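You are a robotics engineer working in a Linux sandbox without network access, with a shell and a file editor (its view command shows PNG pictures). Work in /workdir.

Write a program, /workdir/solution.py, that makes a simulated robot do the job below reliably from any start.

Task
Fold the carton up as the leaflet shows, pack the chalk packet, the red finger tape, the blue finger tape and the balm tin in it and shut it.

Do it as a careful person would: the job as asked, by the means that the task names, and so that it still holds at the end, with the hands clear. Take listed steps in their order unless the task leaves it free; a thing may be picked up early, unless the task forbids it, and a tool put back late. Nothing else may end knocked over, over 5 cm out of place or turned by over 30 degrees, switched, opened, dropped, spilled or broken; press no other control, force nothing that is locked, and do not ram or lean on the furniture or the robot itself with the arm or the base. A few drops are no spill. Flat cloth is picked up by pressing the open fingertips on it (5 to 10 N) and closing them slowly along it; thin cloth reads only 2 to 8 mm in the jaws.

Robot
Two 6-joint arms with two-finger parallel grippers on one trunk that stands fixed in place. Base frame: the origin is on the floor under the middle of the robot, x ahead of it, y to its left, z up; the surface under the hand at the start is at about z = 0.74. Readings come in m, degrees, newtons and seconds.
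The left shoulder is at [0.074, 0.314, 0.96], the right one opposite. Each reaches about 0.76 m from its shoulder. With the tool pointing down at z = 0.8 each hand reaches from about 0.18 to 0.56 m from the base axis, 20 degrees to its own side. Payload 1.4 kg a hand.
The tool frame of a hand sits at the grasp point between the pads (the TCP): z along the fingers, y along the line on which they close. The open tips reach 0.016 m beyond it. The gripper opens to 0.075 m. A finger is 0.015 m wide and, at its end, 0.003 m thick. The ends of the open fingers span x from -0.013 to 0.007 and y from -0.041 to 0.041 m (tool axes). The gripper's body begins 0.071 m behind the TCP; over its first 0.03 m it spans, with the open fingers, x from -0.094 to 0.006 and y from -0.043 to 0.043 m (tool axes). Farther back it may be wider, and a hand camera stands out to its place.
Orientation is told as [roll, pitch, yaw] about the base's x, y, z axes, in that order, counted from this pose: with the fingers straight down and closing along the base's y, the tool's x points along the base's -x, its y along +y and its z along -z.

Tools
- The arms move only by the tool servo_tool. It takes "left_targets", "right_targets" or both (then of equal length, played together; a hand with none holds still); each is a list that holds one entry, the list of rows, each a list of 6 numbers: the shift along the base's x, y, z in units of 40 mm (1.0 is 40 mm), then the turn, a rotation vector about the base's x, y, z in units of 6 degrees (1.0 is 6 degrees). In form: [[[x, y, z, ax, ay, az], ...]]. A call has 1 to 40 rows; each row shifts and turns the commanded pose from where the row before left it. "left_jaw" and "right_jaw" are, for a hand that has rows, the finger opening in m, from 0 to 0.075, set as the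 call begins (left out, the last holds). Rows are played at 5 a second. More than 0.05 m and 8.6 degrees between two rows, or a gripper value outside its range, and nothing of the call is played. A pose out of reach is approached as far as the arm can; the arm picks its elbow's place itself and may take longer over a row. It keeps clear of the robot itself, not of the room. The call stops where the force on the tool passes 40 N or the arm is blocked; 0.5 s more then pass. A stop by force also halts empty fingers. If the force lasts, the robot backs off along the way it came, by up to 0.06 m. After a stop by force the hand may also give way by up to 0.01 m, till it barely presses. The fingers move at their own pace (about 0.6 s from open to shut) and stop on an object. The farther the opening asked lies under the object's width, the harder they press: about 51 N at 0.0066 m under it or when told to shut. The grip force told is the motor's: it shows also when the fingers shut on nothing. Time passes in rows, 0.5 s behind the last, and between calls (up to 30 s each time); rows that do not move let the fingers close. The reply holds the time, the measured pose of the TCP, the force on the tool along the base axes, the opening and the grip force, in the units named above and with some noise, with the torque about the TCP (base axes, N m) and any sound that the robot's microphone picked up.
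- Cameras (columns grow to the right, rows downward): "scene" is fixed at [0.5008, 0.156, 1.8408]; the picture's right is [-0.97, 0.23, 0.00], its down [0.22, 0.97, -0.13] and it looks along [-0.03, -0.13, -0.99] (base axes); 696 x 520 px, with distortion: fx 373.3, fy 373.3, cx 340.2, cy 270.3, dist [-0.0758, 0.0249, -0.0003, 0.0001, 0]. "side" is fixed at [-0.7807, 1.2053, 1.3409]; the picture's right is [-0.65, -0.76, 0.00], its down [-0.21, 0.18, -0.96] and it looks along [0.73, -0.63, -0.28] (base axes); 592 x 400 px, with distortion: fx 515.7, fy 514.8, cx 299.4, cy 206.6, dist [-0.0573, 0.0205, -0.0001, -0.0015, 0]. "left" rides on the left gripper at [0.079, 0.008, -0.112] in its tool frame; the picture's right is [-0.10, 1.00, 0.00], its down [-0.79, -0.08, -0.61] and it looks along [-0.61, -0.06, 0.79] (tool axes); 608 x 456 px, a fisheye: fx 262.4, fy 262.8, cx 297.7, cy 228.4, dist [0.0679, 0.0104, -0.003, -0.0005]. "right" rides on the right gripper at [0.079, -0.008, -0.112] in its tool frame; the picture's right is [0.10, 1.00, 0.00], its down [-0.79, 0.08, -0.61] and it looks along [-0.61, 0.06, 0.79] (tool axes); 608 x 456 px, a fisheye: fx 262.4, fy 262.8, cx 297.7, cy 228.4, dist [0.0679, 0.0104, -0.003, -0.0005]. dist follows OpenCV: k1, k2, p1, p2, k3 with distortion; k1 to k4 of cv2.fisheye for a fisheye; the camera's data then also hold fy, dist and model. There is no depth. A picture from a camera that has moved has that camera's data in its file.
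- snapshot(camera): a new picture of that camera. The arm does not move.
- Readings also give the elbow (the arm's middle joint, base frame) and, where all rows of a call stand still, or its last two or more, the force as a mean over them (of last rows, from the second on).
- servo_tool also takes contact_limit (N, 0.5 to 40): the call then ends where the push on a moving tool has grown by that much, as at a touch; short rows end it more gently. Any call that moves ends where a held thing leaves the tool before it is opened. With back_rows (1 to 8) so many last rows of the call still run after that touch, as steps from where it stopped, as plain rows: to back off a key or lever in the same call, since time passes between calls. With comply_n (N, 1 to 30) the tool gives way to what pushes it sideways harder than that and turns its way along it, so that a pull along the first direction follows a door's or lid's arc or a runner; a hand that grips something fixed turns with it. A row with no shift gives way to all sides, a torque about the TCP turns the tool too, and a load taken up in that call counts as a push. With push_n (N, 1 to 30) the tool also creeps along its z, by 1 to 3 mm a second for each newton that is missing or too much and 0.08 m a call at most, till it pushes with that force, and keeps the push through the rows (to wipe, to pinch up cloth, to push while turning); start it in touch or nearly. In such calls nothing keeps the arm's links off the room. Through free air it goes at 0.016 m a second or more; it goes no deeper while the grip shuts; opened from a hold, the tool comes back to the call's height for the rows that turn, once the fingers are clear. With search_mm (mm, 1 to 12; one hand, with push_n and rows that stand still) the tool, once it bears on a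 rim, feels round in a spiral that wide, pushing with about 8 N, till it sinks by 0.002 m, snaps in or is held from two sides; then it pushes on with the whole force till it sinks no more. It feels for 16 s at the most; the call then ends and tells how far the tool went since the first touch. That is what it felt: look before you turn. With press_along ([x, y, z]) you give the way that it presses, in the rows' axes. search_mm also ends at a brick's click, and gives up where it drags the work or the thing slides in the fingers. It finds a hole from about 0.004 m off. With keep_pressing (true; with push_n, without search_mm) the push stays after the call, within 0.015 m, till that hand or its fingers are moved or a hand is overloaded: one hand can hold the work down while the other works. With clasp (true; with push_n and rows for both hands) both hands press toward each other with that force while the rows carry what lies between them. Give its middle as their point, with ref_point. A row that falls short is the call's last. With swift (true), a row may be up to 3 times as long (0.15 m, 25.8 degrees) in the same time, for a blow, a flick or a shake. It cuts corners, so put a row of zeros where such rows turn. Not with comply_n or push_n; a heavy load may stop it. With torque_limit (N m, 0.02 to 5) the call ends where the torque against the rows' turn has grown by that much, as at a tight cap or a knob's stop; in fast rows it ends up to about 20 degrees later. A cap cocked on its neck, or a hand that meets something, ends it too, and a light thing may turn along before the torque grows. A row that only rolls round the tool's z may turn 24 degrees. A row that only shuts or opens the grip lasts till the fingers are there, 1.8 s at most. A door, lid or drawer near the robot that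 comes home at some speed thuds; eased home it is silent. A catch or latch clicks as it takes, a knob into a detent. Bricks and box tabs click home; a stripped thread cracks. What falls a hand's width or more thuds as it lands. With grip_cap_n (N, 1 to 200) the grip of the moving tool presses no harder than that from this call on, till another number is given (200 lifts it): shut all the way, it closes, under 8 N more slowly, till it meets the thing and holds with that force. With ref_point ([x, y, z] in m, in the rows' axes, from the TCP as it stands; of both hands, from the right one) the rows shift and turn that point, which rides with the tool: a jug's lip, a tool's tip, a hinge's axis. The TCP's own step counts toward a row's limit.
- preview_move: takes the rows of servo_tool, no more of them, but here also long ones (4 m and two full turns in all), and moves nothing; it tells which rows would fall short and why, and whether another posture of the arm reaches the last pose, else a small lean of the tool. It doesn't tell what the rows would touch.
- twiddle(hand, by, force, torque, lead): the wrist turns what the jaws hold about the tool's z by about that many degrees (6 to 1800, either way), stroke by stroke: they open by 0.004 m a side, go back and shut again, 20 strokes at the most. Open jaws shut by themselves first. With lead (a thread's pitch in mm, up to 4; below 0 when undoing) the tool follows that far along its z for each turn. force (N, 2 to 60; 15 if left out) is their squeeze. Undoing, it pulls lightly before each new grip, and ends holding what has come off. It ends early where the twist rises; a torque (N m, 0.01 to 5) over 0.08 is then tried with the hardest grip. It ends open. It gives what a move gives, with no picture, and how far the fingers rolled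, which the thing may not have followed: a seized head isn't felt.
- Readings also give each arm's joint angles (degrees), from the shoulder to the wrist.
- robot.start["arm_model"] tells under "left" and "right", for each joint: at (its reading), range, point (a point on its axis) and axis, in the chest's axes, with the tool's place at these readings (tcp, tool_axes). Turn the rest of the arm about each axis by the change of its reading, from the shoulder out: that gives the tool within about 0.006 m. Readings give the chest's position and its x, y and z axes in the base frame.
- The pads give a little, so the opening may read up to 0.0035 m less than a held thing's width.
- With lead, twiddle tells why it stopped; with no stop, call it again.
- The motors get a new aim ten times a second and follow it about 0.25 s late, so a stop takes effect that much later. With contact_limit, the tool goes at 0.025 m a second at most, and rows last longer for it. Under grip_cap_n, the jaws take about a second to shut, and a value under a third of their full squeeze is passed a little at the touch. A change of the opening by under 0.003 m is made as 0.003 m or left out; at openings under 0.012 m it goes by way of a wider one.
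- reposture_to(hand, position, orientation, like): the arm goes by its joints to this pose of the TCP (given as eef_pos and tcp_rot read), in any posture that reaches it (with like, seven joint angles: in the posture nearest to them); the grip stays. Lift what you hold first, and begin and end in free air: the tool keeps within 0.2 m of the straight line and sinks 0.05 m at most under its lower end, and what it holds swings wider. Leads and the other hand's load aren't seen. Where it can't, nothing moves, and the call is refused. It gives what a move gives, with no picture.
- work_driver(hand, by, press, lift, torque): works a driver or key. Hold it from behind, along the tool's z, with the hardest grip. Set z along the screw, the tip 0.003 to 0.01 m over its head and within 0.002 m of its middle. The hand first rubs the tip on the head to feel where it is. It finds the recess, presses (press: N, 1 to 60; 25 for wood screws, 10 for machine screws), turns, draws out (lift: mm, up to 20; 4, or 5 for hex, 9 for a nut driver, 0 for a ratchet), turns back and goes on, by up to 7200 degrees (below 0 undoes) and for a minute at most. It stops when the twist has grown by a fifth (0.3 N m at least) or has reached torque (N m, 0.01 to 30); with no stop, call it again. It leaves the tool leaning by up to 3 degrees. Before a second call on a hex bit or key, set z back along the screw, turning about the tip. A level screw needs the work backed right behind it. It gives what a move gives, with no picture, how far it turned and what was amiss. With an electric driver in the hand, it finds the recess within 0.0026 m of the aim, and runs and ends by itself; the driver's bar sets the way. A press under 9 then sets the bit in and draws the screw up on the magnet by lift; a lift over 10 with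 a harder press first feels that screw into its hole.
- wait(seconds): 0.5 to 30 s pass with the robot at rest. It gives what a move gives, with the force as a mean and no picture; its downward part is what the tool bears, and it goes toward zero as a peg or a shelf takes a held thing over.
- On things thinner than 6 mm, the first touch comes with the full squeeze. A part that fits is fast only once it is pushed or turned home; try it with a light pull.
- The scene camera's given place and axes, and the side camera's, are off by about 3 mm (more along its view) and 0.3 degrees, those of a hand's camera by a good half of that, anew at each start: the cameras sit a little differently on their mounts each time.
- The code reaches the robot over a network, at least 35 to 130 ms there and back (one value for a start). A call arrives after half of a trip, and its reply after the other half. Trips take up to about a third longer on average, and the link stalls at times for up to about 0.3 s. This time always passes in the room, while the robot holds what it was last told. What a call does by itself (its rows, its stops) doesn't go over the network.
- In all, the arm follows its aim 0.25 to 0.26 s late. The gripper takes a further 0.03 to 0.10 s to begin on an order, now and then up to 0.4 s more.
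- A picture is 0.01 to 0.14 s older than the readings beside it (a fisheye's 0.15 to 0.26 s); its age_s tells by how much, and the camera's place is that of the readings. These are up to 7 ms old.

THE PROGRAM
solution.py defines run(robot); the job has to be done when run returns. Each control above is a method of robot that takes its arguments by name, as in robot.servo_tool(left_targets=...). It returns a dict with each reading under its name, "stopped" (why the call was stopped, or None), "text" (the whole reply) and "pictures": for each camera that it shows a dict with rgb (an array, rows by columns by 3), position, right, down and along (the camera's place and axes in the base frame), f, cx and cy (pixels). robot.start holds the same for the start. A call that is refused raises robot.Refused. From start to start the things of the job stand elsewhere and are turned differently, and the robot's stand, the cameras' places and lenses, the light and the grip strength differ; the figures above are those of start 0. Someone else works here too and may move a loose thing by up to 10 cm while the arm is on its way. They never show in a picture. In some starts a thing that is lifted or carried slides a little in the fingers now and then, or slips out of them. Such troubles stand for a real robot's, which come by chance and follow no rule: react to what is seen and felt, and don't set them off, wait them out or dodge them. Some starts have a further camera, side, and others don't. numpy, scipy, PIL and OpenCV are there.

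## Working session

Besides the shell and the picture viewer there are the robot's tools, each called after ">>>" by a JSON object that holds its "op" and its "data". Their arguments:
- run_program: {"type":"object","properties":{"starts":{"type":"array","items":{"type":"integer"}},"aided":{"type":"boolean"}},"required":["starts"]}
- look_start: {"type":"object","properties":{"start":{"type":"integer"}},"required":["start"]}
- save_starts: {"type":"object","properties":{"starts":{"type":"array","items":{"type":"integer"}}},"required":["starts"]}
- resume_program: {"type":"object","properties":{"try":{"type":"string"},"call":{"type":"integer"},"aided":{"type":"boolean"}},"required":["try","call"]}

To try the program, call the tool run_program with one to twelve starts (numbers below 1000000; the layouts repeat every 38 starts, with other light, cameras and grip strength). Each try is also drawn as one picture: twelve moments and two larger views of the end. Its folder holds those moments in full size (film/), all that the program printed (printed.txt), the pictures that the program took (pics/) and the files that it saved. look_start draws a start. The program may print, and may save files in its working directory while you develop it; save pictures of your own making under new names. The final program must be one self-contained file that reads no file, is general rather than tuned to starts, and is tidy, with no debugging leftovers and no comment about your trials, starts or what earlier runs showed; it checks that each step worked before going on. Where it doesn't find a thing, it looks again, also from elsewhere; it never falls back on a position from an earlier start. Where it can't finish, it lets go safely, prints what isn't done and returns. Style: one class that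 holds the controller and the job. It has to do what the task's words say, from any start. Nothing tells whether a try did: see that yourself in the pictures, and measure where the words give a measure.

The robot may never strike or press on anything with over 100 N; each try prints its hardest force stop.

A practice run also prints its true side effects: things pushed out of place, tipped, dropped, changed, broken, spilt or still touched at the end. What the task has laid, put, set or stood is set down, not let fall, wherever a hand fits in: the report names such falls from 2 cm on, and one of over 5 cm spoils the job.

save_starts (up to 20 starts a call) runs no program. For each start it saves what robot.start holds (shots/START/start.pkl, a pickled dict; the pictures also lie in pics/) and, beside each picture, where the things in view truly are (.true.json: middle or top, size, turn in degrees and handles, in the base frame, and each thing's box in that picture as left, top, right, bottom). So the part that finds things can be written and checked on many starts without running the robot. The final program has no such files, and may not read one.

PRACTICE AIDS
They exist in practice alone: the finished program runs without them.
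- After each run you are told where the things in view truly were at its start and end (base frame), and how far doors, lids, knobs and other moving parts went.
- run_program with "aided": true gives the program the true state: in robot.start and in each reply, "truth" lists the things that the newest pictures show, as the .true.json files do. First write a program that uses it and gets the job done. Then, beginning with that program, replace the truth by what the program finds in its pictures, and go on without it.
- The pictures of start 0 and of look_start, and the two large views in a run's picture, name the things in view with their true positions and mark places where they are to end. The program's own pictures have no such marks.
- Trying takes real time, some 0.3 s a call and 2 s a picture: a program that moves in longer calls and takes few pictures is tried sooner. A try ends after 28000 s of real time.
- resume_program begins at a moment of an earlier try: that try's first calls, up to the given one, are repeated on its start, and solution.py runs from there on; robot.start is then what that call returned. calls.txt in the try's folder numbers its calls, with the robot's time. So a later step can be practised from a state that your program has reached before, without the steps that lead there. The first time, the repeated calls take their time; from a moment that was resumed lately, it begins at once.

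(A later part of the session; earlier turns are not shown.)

```bash
cd /workdir && cat src/c_arm.py src/d_see.py
```

```text
    # ------------------------------------------------------------------ the arms

    def make_arm(self, hand):
        start = self.robot.start
        model = start["arm_model"][hand]
        origin, chest = np.array(start["chest position"]), np.array(start["chest axes"]).T
        return SimpleNamespace(
            zero=np.radians(model["at"])[JOINTS], limits=np.radians(model["range"])[JOINTS],
            points=np.array(model["point"])[JOINTS] @ chest.T + origin,
            axes=np.array([unit(chest @ model["axis"][j]) for j in JOINTS]),
            tcp=chest @ model["tcp"] + origin, turn=square(chest @ np.array(model["tool_axes"]).T),
            error=np.zeros(len(ARM_ERROR)), post=None)

    def chain(self, hand, q):
        """By the told model: TCP, tool axes, Jacobian, and the joints' places and axes."""
        arm = self.arms[hand]
        turn, shift, points, axes = np.eye(3), np.zeros(3), [], []
        for point, axis, step in zip(arm.points, arm.axes, spin(arm.axes * (q - arm.zero)[:, None])):
            points.append(turn @ point + shift)
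            axes.append(turn @ axis)
            shift = shift + turn @ (point - step @ point)
            turn = turn @ step
        tcp, points, axes = turn @ arm.tcp + shift, np.array(points), np.array(axes)
        return tcp, turn @ arm.turn, np.vstack([np.cross(axes, tcp - points).T, axes.T]), points, axes

    def true_pose(self, hand, q, error=None):
        """Where the tool truly is when the joints read q."""
        e = self.arms[hand].error if error is None else error
        tcp, turn, _, points, axes = self.chain(hand, q)
        centres = np.vstack([(points[1:4] + points[2:5]) / 2, points[4], tcp + turn @ [-0.044, 0, -0.1]])
        mass = np.cumsum(LINK_MASS[::-1])[::-1]
        moment = np.cumsum((centres * LINK_MASS[:, None])[::-1], 0)[::-1] - mass[:, None] * points[1:]
        weight = (axes[1:] * np.cross(moment, -9.81 * UP)).sum(1)[:4] - [9, 5, 0.5, 0]
        tcp, turn, _, points, _ = self.chain(hand, q + e[:6] + np.r_[0, e[6:10] * weight, 0])
        tcp = tcp + e[15:17] @ (points[2:4] - points[1:3])
        tilt = spin(np.r_[e[13:15], 0])
        return points[0] + tilt @ (tcp - points[0]) + e[10:13], tilt @ turn

    def solve(self, hand, tcp, turn, q):
        """The joint readings near q that truly give this pose, or None if it is out of reach."""
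        limits = self.arms[hand].limits
        for _ in range(50):
            here, axes = self.true_pose(hand, q)
            miss = np.r_[tcp - here, 0.2 * between(axes, turn)]
            if np.linalg.norm(miss) < 2e-4:
                return q
            jacobian = self.chain(hand, q)[2] * np.repeat([1, 0.2], 3)[:, None]
            step = np.linalg.solve(jacobian.T @ jacobian + 1e-5 * np.eye(6), jacobian.T @ miss)
            q = np.clip(q + step * min(1, 0.4 / np.abs(step).max()), limits[:, 0] + 0.05, limits[:, 1] - 0.05)
        return None

    def posture(self, hand, way):
        """The usual, elbow-up joint angles for a point of a path, or None."""
        foot = self.arms[hand].points[0]
        heading = np.arctan2(way.at[1] - foot[1], way.at[0] - foot[0])
        first = self.arms[hand].axes[0, 2] * heading
        return self.solve(hand, way.at - way.turn @ way.spot, way.turn,
                          np.r_[first, np.radians([30, 100, 30, 90, 0])])

    def comfortable(self, hand, ways, elbow=40):
        """Whether the arm can follow the ways, clear of its limits and of the robot itself."""
        arm, q, rows = self.arms[hand], self.posture(hand, ways[0]), []
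        tcp, turn = self.chain(hand, arm.command)[:2]
        for way in ways:
            q = None if q is None else self.solve(hand, way.at - way.turn @ way.spot, way.turn, q)
            if q is None or q[2] < np.radians(elbow) or hull(way)[:, 1].min() < self.wall + 0.005:
                return False
            command = q + way.force @ self.lever(hand, q, way.spot) * (1 / STIFFNESS + FLEX)
            to, axes = self.chain(hand, command)[:2]
            to = to - CHEST_MARGIN * X * (to[0] < 0.35)
            if (np.minimum(command - arm.limits[:, 0], arm.limits[:, 1] - command).min() < np.radians(4)
                    or (to + GRIPPER_CORNERS @ axes.T)[:, 0].min() < CHEST_FRONT):
                return False
            rows.append(np.r_[(to - tcp) / 0.04, np.degrees(between(turn, axes)) / 6].tolist())
            tcp, turn = to, axes
        return "would fall" not in self.call("preview_move", **{hand + "_targets": [rows]})["text"]

    def choose(self, hand, plans):
        """The first of the plans (each a list of ways) that suits the arm."""
        for ways in plans:
            if self.comfortable(hand, ways):
                return ways
        raise Fault(f"the {hand} hand cannot reach the work")

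    def joints(self, hand):
        """The joint readings, sharpened by the finer reading of the tool's pose."""
        q = np.radians(self.now[hand + "_joint angles"])[JOINTS]
        tcp, turn, jacobian, _, _ = self.chain(hand, q)
        read = Rotation.from_euler("xyz", self.now[hand + "_tcp_rot"], degrees=True).as_matrix() @ DOWN
        miss = np.r_[self.now[hand + "_eef_pos"] - tcp, between(turn, read)]
        return q + np.clip(0.5 * np.linalg.lstsq(jacobian, miss, rcond=1e-2)[0], -0.002, 0.002)

    def load(self, hand):
        """The joint torques that go into pushing on something."""
        arm = self.arms[hand]
        return STIFFNESS * (arm.command - self.joints(hand) - FRICTION * arm.heading)

    def pose(self, hand):
        return self.true_pose(hand, self.joints(hand) - FLEX * self.load(hand))

    def place_of(self, hand, spot=TIP):
        tcp, turn = self.pose(hand)
        return tcp + turn @ spot

    def lever(self, hand, q, spot):
        """The Jacobian of a spot of the tool."""
        _, turn, jacobian, _, _ = self.chain(hand, q)
        return jacobian[:3] + np.cross(jacobian[3:].T, turn @ spot).T

    def push(self, hand, spot=TIP):
        """The force with which the spot pushes, told mostly by the joints with least friction."""
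        weight = 1 / (FRICTION * STIFFNESS)
        lever = self.lever(hand, self.joints(hand), spot)
        return np.linalg.lstsq(lever.T * weight[:, None], self.load(hand) * weight, rcond=None)[0]

    def aim(self, hand, spot=TIP):
        """The last point of the hand's path."""
        tcp, turn = self.true_pose(hand, self.arms[hand].goal)
        return Way(tcp + turn @ spot, turn, self.arms[hand].force, spot)

    def width(self, hand):
        return self.now[hand + "_width"]

    def call(self, control, **arguments):
        reply = getattr(self.robot, control)(**arguments)
        if "left_eef_pos" in reply:
            self.now = reply
        self.clicks += sum(heard.count("click") for heard in re.findall(r"heard:.*", reply["text"]))
        return reply

    def take_over(self, hand):
        """Plan on from where the arm reads, as the robot does after a stop."""
        arm = self.arms[hand]
        arm.goal = arm.command = self.joints(hand)
        arm.heading, arm.force, arm.spot, arm.post = np.zeros(6), np.zeros(3), TIP, None

    def line(self, hand, ways, step, degrees):
        """Rows (joints, force, spot) along straight lines through the ways."""
        q, last, rows = self.arms[hand].goal, self.aim(hand, ways[0].spot), []
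        for way in ways:
            turn = between(last.turn, way.turn)
            count = int(np.ceil(max(np.linalg.norm(way.at - last.at) / step, 1e-3,
                                    np.degrees(np.linalg.norm(turn)) / degrees,
                                    np.linalg.norm(way.force - last.force) / 3)))
            for part in np.arange(1, count + 1) / count:
                at, force, spot = (last[k] + part * (way[k] - last[k]) for k in (0, 2, 3))
                axes = spin(turn * part) @ last.turn
                q = self.solve(hand, at - axes @ spot, axes, q)
                if q is None:
                    raise Fault(f"the {hand} hand cannot reach {at.round(3)}")
                rows.append(np.r_[q, force, spot])
            last = way
        return rows

    def move(self, paths, step=0.02, degrees=5, jaws=None, cap=None):
        """Move one hand or both along their ways, by at most `step` and `degrees` a row."""
        self.play({hand: self.line(hand, [ways] if isinstance(ways, Way) else ways, step, degrees)
                   for hand, ways in paths.items()}, jaws, cap)

    def grip(self, hand, opening, cap=None, rows=5):
        arm = self.arms[hand]
        self.play({hand: [np.r_[arm.goal, arm.force, arm.spot]] * rows}, {hand: opening}, cap, ease=False)

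    def play(self, plans, jaws=None, cap=None, ease=True):
        """Play planned rows; the command leads them by what friction and the push will take."""
        commands, ends = {}, {}
        longest = max(len(plan) for plan in plans.values())
        beat = np.arange(longest + 3 if ease and longest > 1 else longest)
        pace = np.minimum(1, np.minimum((beat + 1) / 2.5, (len(beat) - beat) / 4)) if ease else np.ones(longest)
        for hand, plan in plans.items():
            arm = self.arms[hand]
            plan = np.array([np.r_[arm.goal, arm.force, arm.spot]] + list(plan))
            along = np.cumsum(pace) / pace.sum() * (len(plan) - 1)
            plan = np.stack([np.interp(along, np.arange(len(plan)), column) for column in plan.T], 1)
            goal, heading, commands[hand] = arm.goal, arm.heading, []
            for q, force, spot in zip(plan[:, :6], plan[:, 6:9], plan[:, 9:]):
                heading, goal = np.clip(heading + (q - goal) / np.radians(0.15), -1, 1), q
                command = q + FRICTION * heading + force @ self.lever(hand, q, spot) * (1 / STIFFNESS + FLEX)
                commands[hand].append(np.clip(command, arm.limits[:, 0] + 0.02, arm.limits[:, 1] - 0.02))
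            ends[hand] = dict(goal=goal, heading=heading, force=force, spot=spot, post=None)
        extras = {hand + "_jaw": float(np.clip(opening, 0, JAW)) for hand, opening in (jaws or {}).items()}
        self.send(commands, dict(extras, grip_cap_n=cap) if cap else extras)
        for hand, end in ends.items():
            vars(self.arms[hand]).update(end)

    def rows(self, hand, commands):
        """The rows of servo_tool that lead through these commanded joint angles."""
        poses = [self.chain(hand, q)[:2] for q in [self.arms[hand].command, *commands]]
        return np.array([np.r_[(b[0] - a[0]) / 0.04, np.degrees(between(a[1], b[1])) / 6]
                         for a, b in zip(poses, poses[1:])])

    def send(self, commands, extras):
        """Send commanded joint angles to the robot, as many at a time as it takes."""
        hands = list(commands)
        todo = np.array(list(commands.values()))
        while todo.shape[1]:
            rows = np.array([self.rows(hand, part) for hand, part in zip(hands, todo)])
            size = np.maximum(np.linalg.norm(rows[..., :3], axis=2) / 1.2, np.linalg.norm(rows[..., 3:], axis=2) / 1.4)
            split = size.max(0).astype(int) + 1
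            count = np.searchsorted(np.cumsum(split), 40, side="right")
            rows = np.repeat(rows[:, :count] / split[:count, None], split[:count], axis=1)
            order = {hand + "_targets": [part.tolist()] for hand, part in zip(hands, rows)}
            if np.abs(rows).max() > 1e-6 and "would fall" in self.call("preview_move", **order)["text"]:
                raise Fault("a move would fall short")
            stopped = self.call("servo_tool", **order, **extras)["stopped"]
            if not stopped:
                for hand, part in zip(hands, todo):
                    self.arms[hand].command = part[count - 1]
                todo = todo[:, count:]
                continue
            self.lost |= set(HANDS)
            if "held thing left" not in stopped:
                raise Fault(stopped)
            # Card that slides between the fingers stops both arms where they are: carry on from there.
            todo = todo[:, np.searchsorted(np.cumsum(split), int(re.search(r"row (\d+)", stopped)[1])):]
            todo = np.array([todo[hands.index(hand)] if hand in hands else
                             np.tile(self.arms[hand].command, (todo.shape[1], 1)) for hand in HANDS])
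            hands = list(HANDS)
            for hand in HANDS:
                self.arms[hand].command = self.joints(hand)

    def find_command(self, hand):
        """After a stop, tell the robot anew, in free air, which pose the hand is commanded to."""
        tcp, turn = self.chain(hand, self.arms[hand].command)[:2]
        angles = Rotation.from_matrix(turn @ DOWN.T).as_euler("xyz", degrees=True)
        self.call("reposture_to", hand=hand, position=tcp.tolist(), orientation=angles.tolist(),
                  like=list(self.now[hand + "_joint angles"]))
        self.lost.discard(hand)

    def lead(self, hand, steps, force, most, slack=0.006):
        """Push something along the steps, (way, direction), with whatever force it turns out to take."""
        for way, direction in steps:
            for _ in range(4):
                self.move({hand: way._replace(force=way.force + force * direction)}, step=0.01)
                lag = (way.at - self.place_of(hand, way.spot)) @ direction
                give = (direction @ self.lever(hand, self.arms[hand].goal, way.spot)) ** 2 @ (1 / STIFFNESS + FLEX)
                spent, force = force == most, np.clip(force + 0.7 * lag / give, 0, most)
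                if lag < slack or spent:
                    break
        return force
    # ------------------------------------------------------------------ seeing

    def view(self, camera):
        """A new picture, with its colours taken against the table's and the camera's true place."""
        self.call("wait", seconds=0.5)
        picture = self.call("snapshot", camera=camera)["pictures"][camera]
        light = np.log(cv2.GaussianBlur(picture["rgb"].astype(np.float32), (0, 0), 0.7) + 2)
        colour = np.dstack([light[..., 0] - light[..., 1], light[..., 2] - light[..., 1], light.mean(2)])
        table = colour[(colour[..., 0] < -0.1) & (colour[..., 1] < 0.04) & (colour[..., 2] > 4)]
        if len(table) > 3000:
            self.table_colour[camera] = np.median(table, 0)
        view = SimpleNamespace(
            colour=colour - self.table_colour.get(camera, TABLE_COLOUR), eye=np.array(picture["position"], float),
            axes=square(np.array([picture[way] for way in ("right", "down", "along")]).T),
            focal=np.array([picture["f"], picture.get("fy", picture["f"])]),
            centre=np.array([picture["cx"], picture["cy"]]),
            dist=picture.get("dist", [0] * 5), fisheye=picture.get("model") == "fisheye")
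        if camera in HANDS:
            read_tcp, read_turn = self.chain(camera, self.joints(camera))[:2]
            tcp, turn = self.pose(camera)
            view.mount = read_turn.T @ (view.eye - read_tcp), read_turn.T @ view.axes
            view.eye, view.axes = tcp + turn @ (view.mount[0] + self.arms[camera].error[17:]), turn @ view.mount[1]
        return view

    def fit(self, view, place, folds, doubt, reaches, parts=PARTS):
        """Shift the camera, the carton and its folds till the rims of the parts lie on the picture's edges.

        `doubt` tells how far each may be off: the camera's place and axes, the carton's place and
        heading, the folds that are not flat. Returns the new place and folds, and whether they fit well.
        """
        sigma = np.repeat(doubt * np.array([1, DEGREE, 1, DEGREE, DEGREE]), [3, 3, 2, 1, len(PARTS)])
        sigma[9:] *= [folds[part] != 0 for part in PARTS]
        moved = np.zeros(len(sigma))
        for reach in reaches:
            turns, shifts = panel_frames(place, folds)
            seen = seek_rims(view, turns, shifts, reach, parts)
            if seen is None:
                return place, folds, False
            axes = np.einsum("pij,pj->pi", turns, [np.cross(panel.outward, UP) for panel in PANELS.values()])
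            pivots = shifts + np.einsum("pij,pj->pi", turns, [
                panel.outward * panel.crease + UP * CARD / 2 for panel in PANELS.values()])
            swing = (np.cross(seen.points[:, None] - pivots, seen.across[:, None]) * axes).sum(2)
            jacobian = seen.scale[:, None] * sigma * np.c_[
                -seen.across, -np.cross(seen.points - view.eye, seen.across), seen.across[:, :2],
                np.cross(seen.points - shifts[0], seen.across)[:, 2], swing * CARRIES[seen.owner]]
            step, trust = np.zeros(len(sigma)), seen.found * seen.weight
            for spread in reach / 2, reach / 3, reach / 5, reach / 5:
                weight = trust / (1 + ((seen.offset - jacobian @ step) / spread) ** 2) ** 2 / 2
                covariance = np.linalg.inv(jacobian.T @ (jacobian * weight[:, None]) + np.eye(len(sigma)))
                step = covariance @ (jacobian.T @ (weight * seen.offset) - moved)
            agree = trust @ (abs(seen.offset - jacobian @ step) < 1.2)
            moved, step = moved + step, step * sigma
            view.eye, view.axes = view.eye + step[:3], spin(step[3:6]) @ view.axes
            view.doubt = (covariance * np.outer(sigma, sigma))[:6, :6]
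            place = place + step[6:9] / [1, 1, DEGREE]
            folds = {part: folds[part] + change / DEGREE for part, change in zip(PARTS, step[9:])}
        self.quality = agree, agree / (1e-9 + seen.weight @ np.maximum(seen.clear, seen.found))
        return place, folds, agree > max(50, 0.45 * seen.weight @ np.maximum(seen.clear, seen.found))

    def find_fold(self, view, place, folds, part, span, parts):
        """The angle of the part, within the span, at which the parts' rims agree best with the picture."""
        def score(angle):
            seen = seek_rims(view, *panel_frames(place, {**folds, part: angle}), 2, parts)
            agree = seen.weight @ (seen.found * (1 - (seen.offset / 3) ** 2) - 0.4 * seen.clear) if seen else 0
            return agree - 0.02 * abs(angle - folds[part])
        return max(np.arange(span[0], span[1] + 1, 2.0), key=score)

    def note(self, view, unsure):
        """Take the carton's place and folds from a hand's view; `unsure` gives spans for folds that have changed."""
        sure = [part for part in PARTS if not any(hangs_on(part, other) for other in unsure)]
        camera = view.eye, view.axes
        for wide in False, True:
            place = self.place
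            if wide:
                place = match(view, card_solids(self.folds), "table", place, 0.12,
                              place[2] + np.arange(-30, 31, 3), 0.004)[1]
            view.eye, view.axes = camera
            place, folds, _ = self.fit(view, place, self.folds, [0.001, 0.2, 0.015, 4, 2], (16, 10, 6, 3), sure)
            waiting = list(unsure)
            while waiting:
                part = waiting.pop(0)
                parts = [other for other in PARTS if hangs_on(other, part)
                         and not any(hangs_on(other, later) for later in waiting)]
                folds[part] = self.find_fold(view, place, folds, part, unsure[part], parts)
            view.eye, view.axes = camera
            place, folds, good = self.fit(view, place, folds, [0.001, 0.2, 0.005, 1, 4], (6, 4, 3, 2))
            if good:
                self.place, self.folds = place, folds
                return
        self.place = self.find_carton(self.overview())
        raise Fault("the carton does not look as expected")

    def overview(self):
        """Two views of the scene camera; the arms hide different parts of the table in them."""
        views = []
        for aside in 0.13, HOME[1]:
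            for hand in HANDS:
                self.rise(hand, TABLE + 0.19)
            self.move({hand: Way(np.r_[HOME[0], aside * side, TABLE + 0.19], DOWN) for hand, side in HANDS.items()},
                      step=0.03, degrees=7)
            views.append(self.view("scene"))
        return views

    def find_carton(self, views):
        solids = card_solids(self.folds)
        found = [(*match(view, solids, "table", TABLE_MIDDLE, (0.25, 0.3), np.arange(0, 360, 4), 0.008), view)
                 for view in views]
        score, place, view = max(found, key=lambda entry: entry[0])
        if score < 0.5:
            raise Fault("the carton is not to be seen")
        return self.fit(view, place, self.folds, [0, 0, 0.02, 5, 0], (6, 3, 2))[0]

    def find_item(self, view, name, centre, span, cell):
        """The item's place, if the view shows it within the span of the centre."""
        item = ITEMS[name]
        score, place = match(view, item.solids, "ground", centre, span,
                             [0] if item.round else np.arange(0, 360, 10), cell, item.height)
        if score > 0.6:
            return match(view, item.solids, "ground", place, 3 * cell,
                         place[2] + ([0] if item.round else np.arange(-8, 9, 2)), cell / 2, item.height)
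        return 0, None

    def find_items(self, views, names):
        for name in names:
            score, place = max((self.find_item(view, name, TABLE_MIDDLE, (0.36, 0.62), 0.003) for view in views),
                               key=lambda entry: entry[0])
            self.items.pop(name, None)
            if score > 0.65:
                self.items[name] = place

    def survey(self):
        """Find the blank, the things, the table's near edge, the wall on the right and the leaflet's foot."""
        views = self.overview()
        self.place = self.find_carton(views)
        self.find_items(views, ITEMS)
        colours = [read(view, project(view, TABLE_GRID)) for view in views]
        table, card, white = (np.max([cv2.blur(likeness(colour, kind), (3, 3)) for colour in colours], 0) > 0.6
                              for kind in ("table", "card", "white"))
        patches = cv2.connectedComponents(cv2.dilate((table | card).astype(np.uint8), np.ones((3, 3))))[1]
        self.ground = patches == np.bincount(patches[table]).argmax()
        x, y = TABLE_GRID[..., 0], TABLE_GRID[..., 1]
        table &= self.ground
        self.edge = np.percentile(np.where(table, x, 1).min(0)[abs(y[0]) < 0.45], 20) - 0.005
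        self.wall = np.percentile(np.where(table, y, 0).min(1)[abs(x[:, 0] - self.edge - 0.25) < 0.2], 20) - 0.005
        self.leaflet = TABLE_GRID[white & ~self.ground & (x > self.place[0] + 0.15) & (abs(y) < 0.24)]

    def plan_work(self):
        """Choose where the carton is folded, with its lid to the nearer side, and which hand takes which end."""
        lid_left = cos(self.place[2]) > 0
        self.front, self.back = ("right", "left") if lid_left else ("left", "right")
        self.near = -1 if lid_left else 1       # the side of the carton's own x that faces the robot
        self.foot = np.percentile(self.leaflet[:, 0][self.leaflet[:, 0] < self.leaflet[:, 0].min() + 0.04], 5) \
            if len(self.leaflet) else np.inf
        y = max(-0.055, self.wall + 0.44) if lid_left else max(0.055, self.wall + 0.535)
        x = max(np.clip(self.foot - 0.16, 0.39, 0.4), self.edge + 0.085)
        self.bench = np.array([x, y, 0 if lid_left else 180])
        self.far_bench = np.r_[np.clip(self.foot - 0.155, 0.35, x), self.bench[1:]]

    def viewpoint(self, hand, spread, high):
        """A pose, drawn at random, from which the hand sees the blank: all of it from high up, or as at work."""
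        side = HANDS[hand]
        for _ in range(100):
            x, y, z, roll, lean, tilt = spread.uniform([-0.1, -0.08, 0.06, -25, 0, -25], [0.11, 0.22, 0.13, 115, 30, 45])
            point = np.r_[self.bench[:2] + [x, side * y], TABLE]
            if high:
                point, z, lean, tilt = self.at(0, 0.07) + [x / 3, side * y / 2, 0], 0.2, lean / 3, tilt / 2
            camera = about(UP, -side * roll) @ -X
            way = raised(Way(point, slant(camera, lean, side * np.cross(UP, camera), tilt)), TABLE + z)
            if (hull(way) @ [1, 0, -0.3]).max() + 0.3 * TABLE < self.foot - 0.03 and self.comfortable(hand, [way], 50):
                return way
        raise Fault(f"the {hand} hand cannot get over the blank")

    def calibrate(self, hand, spread):
        """Learn how the arm is off its told model, from its camera's views of the flat blank."""
        def misfit(error):
            rows = []
            for q, view, weight in sights:
                tcp, turn = self.true_pose(hand, q, error * ARM_ERROR)
                eye = tcp + turn @ (view.mount[0] + (error * ARM_ERROR)[17:])
                rows.append(weight @ np.r_[eye - view.eye, between(view.axes, turn @ view.mount[1])])
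            return np.r_[np.ravel(rows), error]

        arm, sights = self.arms[hand], []
        arm.error = np.zeros(len(ARM_ERROR))
        for _ in range(2 * SIGHTS):
            high = len(sights) < 5
            self.move({hand: self.viewpoint(hand, spread, high)}, step=0.025, degrees=7)
            view = self.view(hand)
            if high:
                seen = match(view, card_solids(self.folds), "table", self.place, 0.08,
                             self.place[2] + np.arange(-12, 13, 2), 0.004)[1]
                twist = about(UP, self.place[2] - seen[2])
                view.eye, view.axes = np.r_[self.place[:2], 0] + twist @ (view.eye - np.r_[seen[:2], 0]), twist @ view.axes
            if not self.fit(view, self.place, self.folds, [0.015, 4, 0, 0, 0], (20, 14, 10, 6, 3, 2))[2]:
                continue
            weight = np.linalg.inv(np.linalg.cholesky(view.doubt + np.diag(UNEXPLAINED ** 2)))
            sights.append((self.joints(hand) - FLEX * self.load(hand), view, weight))
            if len(sights) in (2, 5, 9, 15, SIGHTS):
                result = least_squares(misfit, arm.error / ARM_ERROR, loss="soft_l1", f_scale=1.5, max_nfev=20)
                arm.error = result.x * ARM_ERROR
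            if len(sights) == SIGHTS:
                self.misfit = result.fun[:-len(ARM_ERROR)].reshape(-1, 6)
                return np.median(abs(result.fun)) < 1.5
        return False

    def get_bearings(self):
        def learn(attempt):
            self.survey()
            self.plan_work()
            for hand in list(unlearnt):
                if self.calibrate(hand, np.random.default_rng(attempt)):
                    unlearnt.remove(hand)
                self.withdraw(hand)

        unlearnt = list(HANDS)
        self.persist("the cameras do not agree on where the carton is", lambda: None, lambda: not unlearnt, learn, 3)
```

```bash
cd /workdir && cat src/e_about.py src/g_pack.py src/h_shut.py
```

```text
    # ------------------------------------------------------------------ getting about the carton

    def at(self, x, y, z=0.0):
        """A point given in the carton's frame."""
        return np.r_[self.place[:2], TABLE] + about(UP, self.place[2]) @ [x, y, z]

    @property
    def lidward(self):
        return about(UP, self.place[2]) @ Y

    @property
    def robotward(self):
        return about(UP, self.place[2]) @ X * self.near

    def outward(self, hand):
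        """From the carton toward the end that the hand works at."""
        return self.lidward if hand == self.back else -self.lidward

    def other(self, hand):
        return self.front if hand == self.back else self.back

    def clearance(self, start, end):
        """The level at which a hand passes over all that stands near the line between two points."""
        turns, shifts = panel_frames(self.place, self.folds)
        owner = RIMS[:, 6].astype(int)
        points = np.einsum("nij,nj->ni", turns[owner], RIMS[:, :3]) + shifts[owner] - start * [1, 1, 0]
        run = (end - start)[:2]
        nearest = np.clip(points[:, :2] @ run / max(run @ run, 1e-9), 0, 1)[:, None] * run
        return points[np.linalg.norm(points[:, :2] - nearest, axis=1) < 0.11, 2].max(initial=TABLE + 0.025) + 0.025

    def homeward(self, hand, point):
        return unit(np.r_[self.arms[hand].points[0, :2] - point[:2], 0])

    def lifted(self, hand, way, level):
        """The way raised to the level; the fingers swing outward where the arm would not reach so high."""
        above, axis = raised(way, level), np.cross(UP, self.homeward(hand, way.at))
        for lean in range(8, 49, 8):
            q = self.posture(hand, above)
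            if above.at[2] == way.at[2] or q is not None and q[2] > np.radians(27):
                break
            above = raised(way._replace(turn=about(axis, lean) @ way.turn), level)
        return above

    def rise(self, hand, level):
        """Stop pushing, and lift the hand to the level."""
        here = self.aim(hand, self.arms[hand].spot)
        if here.force.any() or hull(here)[:, 2].min() < level - 0.004:
            self.move({hand: [raised(here, 0), self.lifted(hand, here, level)]})

    def travel(self, hand, way, jaw=None):
        """Go over the top of everything to a point of a path, and come down on it."""
        level = self.clearance(self.aim(hand).at, way.at)
        self.rise(hand, level)
        if hand in self.lost:
            self.find_command(hand)
        above = self.lifted(hand, way, level)
        self.move({hand: above}, step=0.03, degrees=7, **({} if jaw is None else dict(jaws={hand: jaw}, cap=200)))
        if above.at[2] > way.at[2] or way.force.any():
            self.move({hand: way}, step=0.012)

    def withdraw(self, hand):
        home = HOME * [1, HANDS[hand], 1]
        if np.linalg.norm((self.aim(hand).at - home)[:2]) > 0.01:
            self.travel(hand, Way(home, DOWN))

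    def recover(self):
        """Let go of the card and get both hands up and out of each other's way, from wherever they are."""
        for hand in sorted(HANDS, key=lambda hand: self.arms[hand].post is not None):
            try:
                if hand in self.lost:
                    self.take_over(hand)
                if 0.002 < self.width(hand) < JAW - 0.005:
                    self.grip(hand, JAW, cap=200)
                self.rise(hand, TABLE + 0.13)
                if hand in self.lost:
                    self.find_command(hand)
                if self.place is not None:
                    self.withdraw(hand)
            except (Fault, self.robot.Refused) as fault:
                print(f"The {hand} hand could not draw back:", fault)

    def hold(self, hand, spot, tilt, force):
        """Hold the carton down at a spot of its frame, with shut fingers that slant in from the hand's end."""
        if self.arms[hand].post != spot:
            turn = slant(self.robotward, 0, -self.outward(hand), tilt)
            self.travel(hand, Way(self.at(*spot) + 0.006 * UP, turn), 0)
            self.move({hand: Way(self.at(*spot), turn, -force * UP)}, step=0.004)
            self.arms[hand].post = spot

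    def look(self, hand, spot, camera, unsure):
        """Look at a spot of the carton's frame from a side, and note what has changed."""
        point = self.at(*spot)
        self.travel(hand, raised(Way(point, slant(camera, 15)), max(TABLE + 0.09, self.clearance(point, point))), JAW)
        self.note(self.view(hand), unsure)

    def bring(self, goal):
        """Slide the carton to a place under a fingertip of each hand."""
        def miss():
            return np.r_[goal[:2] - self.place[:2], wrap(goal[2] - self.place[2])]

        def drag(_):
            places = [self.place + miss() * part for part in np.linspace(0, 1, 2 + int(abs(miss()[2]) / 8))]
            paths = {}
            for hand, y in (self.front, -0.06), (self.back, 0.19):
                x = np.clip((self.at(0, y)[0] - goal[0]) * self.near * 0.6, -0.06, 0.06)
                points = [np.r_[place[:2], TABLE] + about(UP, place[2]) @ [x, y, CARD] for place in places]
                pull = unit(points[-1] - points[0]) * 5.5
                paths[hand] = self.choose(hand, ([Way(point, slant(-X, lean), pull - 12 * UP) for point in points]
                                                 for lean in (0, 12, 24)))
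                self.travel(hand, Way(points[0] + 0.003 * UP, paths[hand][0].turn), 0)
            self.move({hand: ways[0]._replace(force=-12 * UP) for hand, ways in paths.items()}, step=0.004)
            starts = {hand: self.place_of(hand) - ways[0].at for hand, ways in paths.items()}
            self.move(paths, step=0.008)
            lags = {hand: (ways[-1].at + starts[hand] - self.place_of(hand)) * [1, 1, 0] for hand, ways in paths.items()}
            self.move({hand: ways[-1]._replace(force=ways[-1].force + 150 * lags[hand]) for hand, ways in paths.items()})
            ends = {hand: Way(np.r_[self.place_of(hand)[:2], TABLE + CARD], ways[0].turn) for hand, ways in paths.items()}
            self.move({hand: [way._replace(force=-12 * UP), way, raised(way, TABLE + 0.08)] for hand, way in ends.items()})
            self.place = self.place + 0.9 * miss()

        self.persist("the carton does not slide into place",
                     lambda: self.look(self.front, (0, -0.06), self.outward(self.front), {}),
                     lambda: (abs(miss()) < [0.006, 0.012, 2.5]).all(), drag, 7)
    # ------------------------------------------------------------------ the things

    def in_the_way(self, name, point, places):
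        """Whether the item, at this point, would be under the blank or the fingers at its edge, at any of its places."""
        for place in places:
            x, y = (about(UP, -place[2]) @ np.r_[point[:2] - place[:2], 0])[:2]
            if np.hypot(max(0, abs(x) - 0.135), max(0, y - 0.31, -0.17 - y)) < ITEMS[name].radius + 0.045:
                return True
        return False

    def make_room(self):
        """Set aside the things that lie where the carton is to be slid and folded, and slide it there."""
        self.route = [self.place + np.r_[self.far_bench[:2] - self.place[:2], wrap(self.bench[2] - self.place[2])] * part
                      for part in np.linspace(0.2, 1, 5)] + [self.bench]
        for name in sorted(ITEMS, key=self.distance):
            if name not in self.items:
                self.search(name)
            self.persist(f"the {name} cannot be moved out of the way", lambda: None,
                         lambda: not self.in_the_way(name, self.items[name], self.route), lambda _: self.set_aside(name), 5)
        self.bring(self.far_bench)
        self.route = [self.bench]

    def distance(self, name):
        """How far the item lies from its arm's foot."""
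        return np.linalg.norm(self.items.get(name, TABLE_MIDDLE)[:2] - self.arms[ITEMS[name].hand].points[0, :2])

    def search(self, name):
        """Look for an item with the scene camera, and failing that with the hands' cameras."""
        self.find_items(self.overview(), [name])
        for (hand, side), y, x in product(HANDS.items(), (0.34, 0.18), (0.3, 0.47)):
            if name not in self.items:
                self.withdraw(self.other(hand))
                self.travel(hand, Way(np.array([x, side * y, TABLE + 0.17]), slant(-X, 20)), JAW)
                self.find_items([self.view(hand)], [name])
        if name not in self.items:
            raise Fault(f"the {name} is nowhere to be seen")

    def grasps(self, name, lean, skews):
        """The ways of taking the item, with this lean, that keep the hand off the other things."""
        item, place = ITEMS[name], self.items[name]
        homeward = self.homeward(item.hand, place)
        if item.round:
            cameras = [about(UP, angle) @ homeward for angle in (0, 30, -30, 60, -60, 90, -90)]
        else:
            lengthwise = about(UP, place[2]) @ X
            cameras = [about(UP, skew) @ lengthwise * sign for skew in skews for sign in (1, -1)]
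            cameras = [camera for camera in cameras if camera @ homeward > -0.3]
        point = np.r_[place[:2], TABLE + 0.006]
        ways = [Way(point + 0.005 * camera * (lean > 45), slant(camera, lean)) for camera in cameras]
        return [way for way in ways if self.spares(name, way)]

    def spares(self, name, way):
        """Whether the low parts of the hand stay clear of the other items."""
        low = hull(way)[hull(way)[:, 2] < TABLE + 0.045, :2]
        return all(np.linalg.norm(low - place[:2], axis=1).min() > ITEMS[other].radius + 0.012
                   for other, place in self.items.items() if other != name)

    def reachable(self, hand, way):
        return self.comfortable(hand, [raised(way, TABLE + 0.055), way], elbow=28)

    def close_look(self, name):
        """Find the item anew from just over it; someone may have moved it."""
        hand = ITEMS[name].hand
        self.withdraw(self.other(hand))
        for _ in range(3):
            place, homeward = self.items[name], self.homeward(hand, self.items[name])
            over = (Way(np.r_[place[:2], TABLE + 0.09] + homeward * short, slant(homeward, lean))
                    for lean, short in ((10, 0), (25, 0.01), (35, 0.04), (45, 0.08), (45, 0.16)))
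            self.travel(hand, self.choose(hand, ([way] for way in over))[0], JAW)
            seen = self.find_item(self.view(hand), name, place, 0.13, 0.002)[1]
            if seen is None:
                self.search(name)
                continue
            self.items[name] = seen
            if np.linalg.norm((seen - place)[:2]) < 0.04:
                return
        raise Fault(f"the {name} is not to be seen from close by")

    def carry(self, name, take, put):
        """Take the item at one point of a path and set it down at another, or else back where it was."""
        hand = ITEMS[name].hand

        def held():
            return 0.04 < self.width(hand) < 0.058

        def set_down(way):
            for step in self.lifted(hand, way, self.clearance(self.aim(hand).at, way.at)), way:
                if held():
                    self.travel(hand, step)
            if held():
                self.items[name] = np.r_[way.at[:2], np.degrees(np.arctan2(way.turn[1, 1], way.turn[0, 1])) + 90]
            self.grip(hand, self.width(hand) + 0.011 if held() else JAW, cap=200, rows=4)
            self.rise(hand, TABLE + 0.07)

        self.travel(hand, take, JAW)
        self.grip(hand, 0, cap=9, rows=7)
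        try:
            self.rise(hand, TABLE + 0.03)
            set_down(put)
        except Fault:
            if hand in self.lost:
                self.take_over(hand)
            set_down(take)
            raise

    def free_spots(self, name):
        """Places on the bare table, in easy reach and out of the way, nearest to the item first."""
        hand = ITEMS[name].hand
        bare = cv2.erode(self.ground.astype(np.uint8), np.ones((19, 19))) > 0
        spots = TABLE_GRID[::3, ::3][bare[::3, ::3]]
        reach = np.linalg.norm((spots - self.arms[hand].points[0])[:, :2], axis=1)
        spots = spots[(reach < 0.53) & (spots[:, 0] > 0.33) & (spots[:, 1] > self.wall + 0.08)]
        for other, place in self.items.items():
            if other != name:
                spots = spots[np.linalg.norm(spots[:, :2] - place[:2], axis=1) > ITEMS[other].radius + 0.075]
        spots = spots[np.argsort(np.linalg.norm(spots[:, :2] - self.items[name][:2], axis=1))]
        return [spot for spot in spots if not any(self.in_the_way(name, spot + 0.012 * way, self.route)
                                                  for way in (X, Y, -X, -Y))][:40:4]

    def set_aside(self, name):
        """Move the item to a free spot, from where it is easily taken."""
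        self.close_look(name)
        hand, spots = ITEMS[name].hand, self.free_spots(name)
        for skews, lean in product(([0], [12, -12], [24, -24]), (5, 20, 35, 44, 48)):
            take = next((way for way in self.grasps(name, lean, skews) if self.reachable(hand, way)), None)
            for spot in spots if take else []:
                put = Way(spot + (take.at[2] - TABLE - 0.001) * UP, slant(self.homeward(hand, spot), lean))
                if self.spares(name, put) and self.reachable(hand, put):
                    return self.carry(name, take, put)
        if ITEMS[name].round:
            raise Fault(f"the {name} is out of reach")
        self.nudge(name)

    def nudge(self, name):
        """Turn the packet, which lies crosswise and far off, by pushing one end at its near corner."""
        hand, place = ITEMS[name].hand, self.items[name]
        homeward, along = self.homeward(hand, place), about(UP, place[2]) @ X
        along *= np.sign(along @ homeward)
        across = np.cross(UP, along) * np.sign(np.cross(UP, along) @ homeward)
        corner = np.r_[place[:2], TABLE + 0.008] + across * 0.014 - along * 0.0375
        ways = self.choose(hand, ([Way(corner + along * push, slant(homeward, lean)) for push in (-0.015, 0.035)]
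                                  for lean in (30, 40, 47)))
        self.travel(hand, ways[0], 0)
        self.move({hand: ways[1]}, step=0.005)

    def pack(self):
        for name in ITEMS:
            self.pack_item(name)

    def slot(self, name):
        x, y = ITEMS[name].slot
        return np.r_[self.place[:2], TABLE] - x * self.robotward + y * self.lidward * -self.near

    def pack_item(self, name):
        item, hand = ITEMS[name], ITEMS[name].hand

        def look():
            self.withdraw(self.other(hand))
            self.look_in(hand)

        def packed():
            seen = self.find_item(self.inside, name, self.slot(name), 0.03, 0.001)[1]
            if seen is not None:
                self.items[name] = seen
            return seen is not None

        def act(_):
            self.close_look(name)
            for lean in 8, 17, 26:
                camera = self.outward(hand) if item.round else self.robotward
                put = Way(self.slot(name) + (0.005 + CARD) * UP, slant(camera, lean))
                take = next((way for way in self.grasps(name, lean, [0]) if self.reachable(hand, way)), None)
                if take and self.reachable(hand, put):
                    return self.carry(name, take, put)
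            self.set_aside(name)

        self.persist(f"the {name} does not get into the carton", look, packed, act, 7)

    def look_in(self, hand):
        turn = slant(self.robotward, 5, -self.outward(hand), 15)
        self.travel(hand, Way(self.at(0, 0, 0.12) + self.outward(hand) * 0.01 - self.robotward * 0.02, turn), JAW)
        self.inside = self.view(hand)
        self.note(self.inside, {})
    # ------------------------------------------------------------------ shutting

    def shut(self):
        def done():
            return self.folds["back wall"] > 83 and self.folds["back wall"] + self.folds["lid"] > 175

        def act(_):
            self.close_lid()
            self.folds.update({"back wall": 89, "lid": 93, "flap": 86})

        self.withdraw(self.back)
        self.persist("the lid does not stay shut", lambda: self.look_at_lid(self.front, {}), done, act, 3)

    def close_lid(self):
        """The back hand folds the lid over between its fingers; the front one leads the flap in behind the wall."""
        front, back, lidward = self.front, self.back, self.lidward

        def pushing(wall, lid, distance, tilt):
            at, inward = self.on_lid(wall, lid, distance)
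            turn = slant(self.robotward, 0, -lidward, tilt)
            return Way(at, turn, spot=finger(turn, -lidward, JAW + 0.002)), inward

        def guiding(y, z):
            return Way(self.at(0, y, z), slant(self.robotward, 0, lidward, 17))

        self.hold(front, (-0.055 * self.near, -0.079, 0.053), 55, 20)
        way = pushing(self.folds["back wall"], self.folds["lid"], 0.128, 45)[0]
        self.travel(back, way._replace(at=way.at + lidward * 0.06), JAW)
        self.move({back: way})
        force = self.lead(back, [pushing(wall, 5, 0.125, 45) for wall in (55, 70, 80, 90)], 1.5, 5)
        force = self.lead(back, [pushing(90, *step) for step in (
            (20, 0.12, 45), (34, 0.11, 45), (44, 0.085, 45), (52, 0.066, 42), (60, 0.064, 36), (65, 0.064, 32))],
            force, 8, slack=0.003)
        post = raised(self.aim(front), 0)
        self.move({front: [post, post._replace(at=post.at - lidward * 0.04 + UP * 0.012), guiding(-0.115, 0.078)]}, step=0.01)
        push = self.lead(front, [(guiding(y, z), lidward) for y, z in (
            (-0.098, 0.078), (-0.09, 0.075), (-0.082, 0.071), (-0.076, 0.068), (-0.07, 0.066))], 0, 6, slack=0.002)
        for lid, z in (68, 0.058), (71, 0.055), (76, 0.055), (80, 0.055):
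            self.move({front: guiding(-0.07, z)._replace(force=lidward * push)}, step=0.005)
            force = self.lead(back, [pushing(90, lid, 0.064, 32)], force, 14, slack=0.002)
        self.move({front: [guiding(-0.07, 0.06), guiding(-0.12, 0.065), guiding(-0.15, 0.09)]}, step=0.01)
        self.rise(back, TABLE + 0.085)
        turn = slant(self.robotward, 0, -lidward, 25)
        self.move({back: Way(self.at(0, -0.035, 0.11), turn)}, jaws={back: 0})
        self.move({back: [Way(self.at(0, -0.035, 0.07), turn), Way(self.at(0, -0.035, 0.054), turn, -8 * UP - lidward)]},
                  step=0.006)
        self.rise(back, TABLE + 0.12)
        self.withdraw(back)


def run(robot):
    CartonPacker(robot).work()
```

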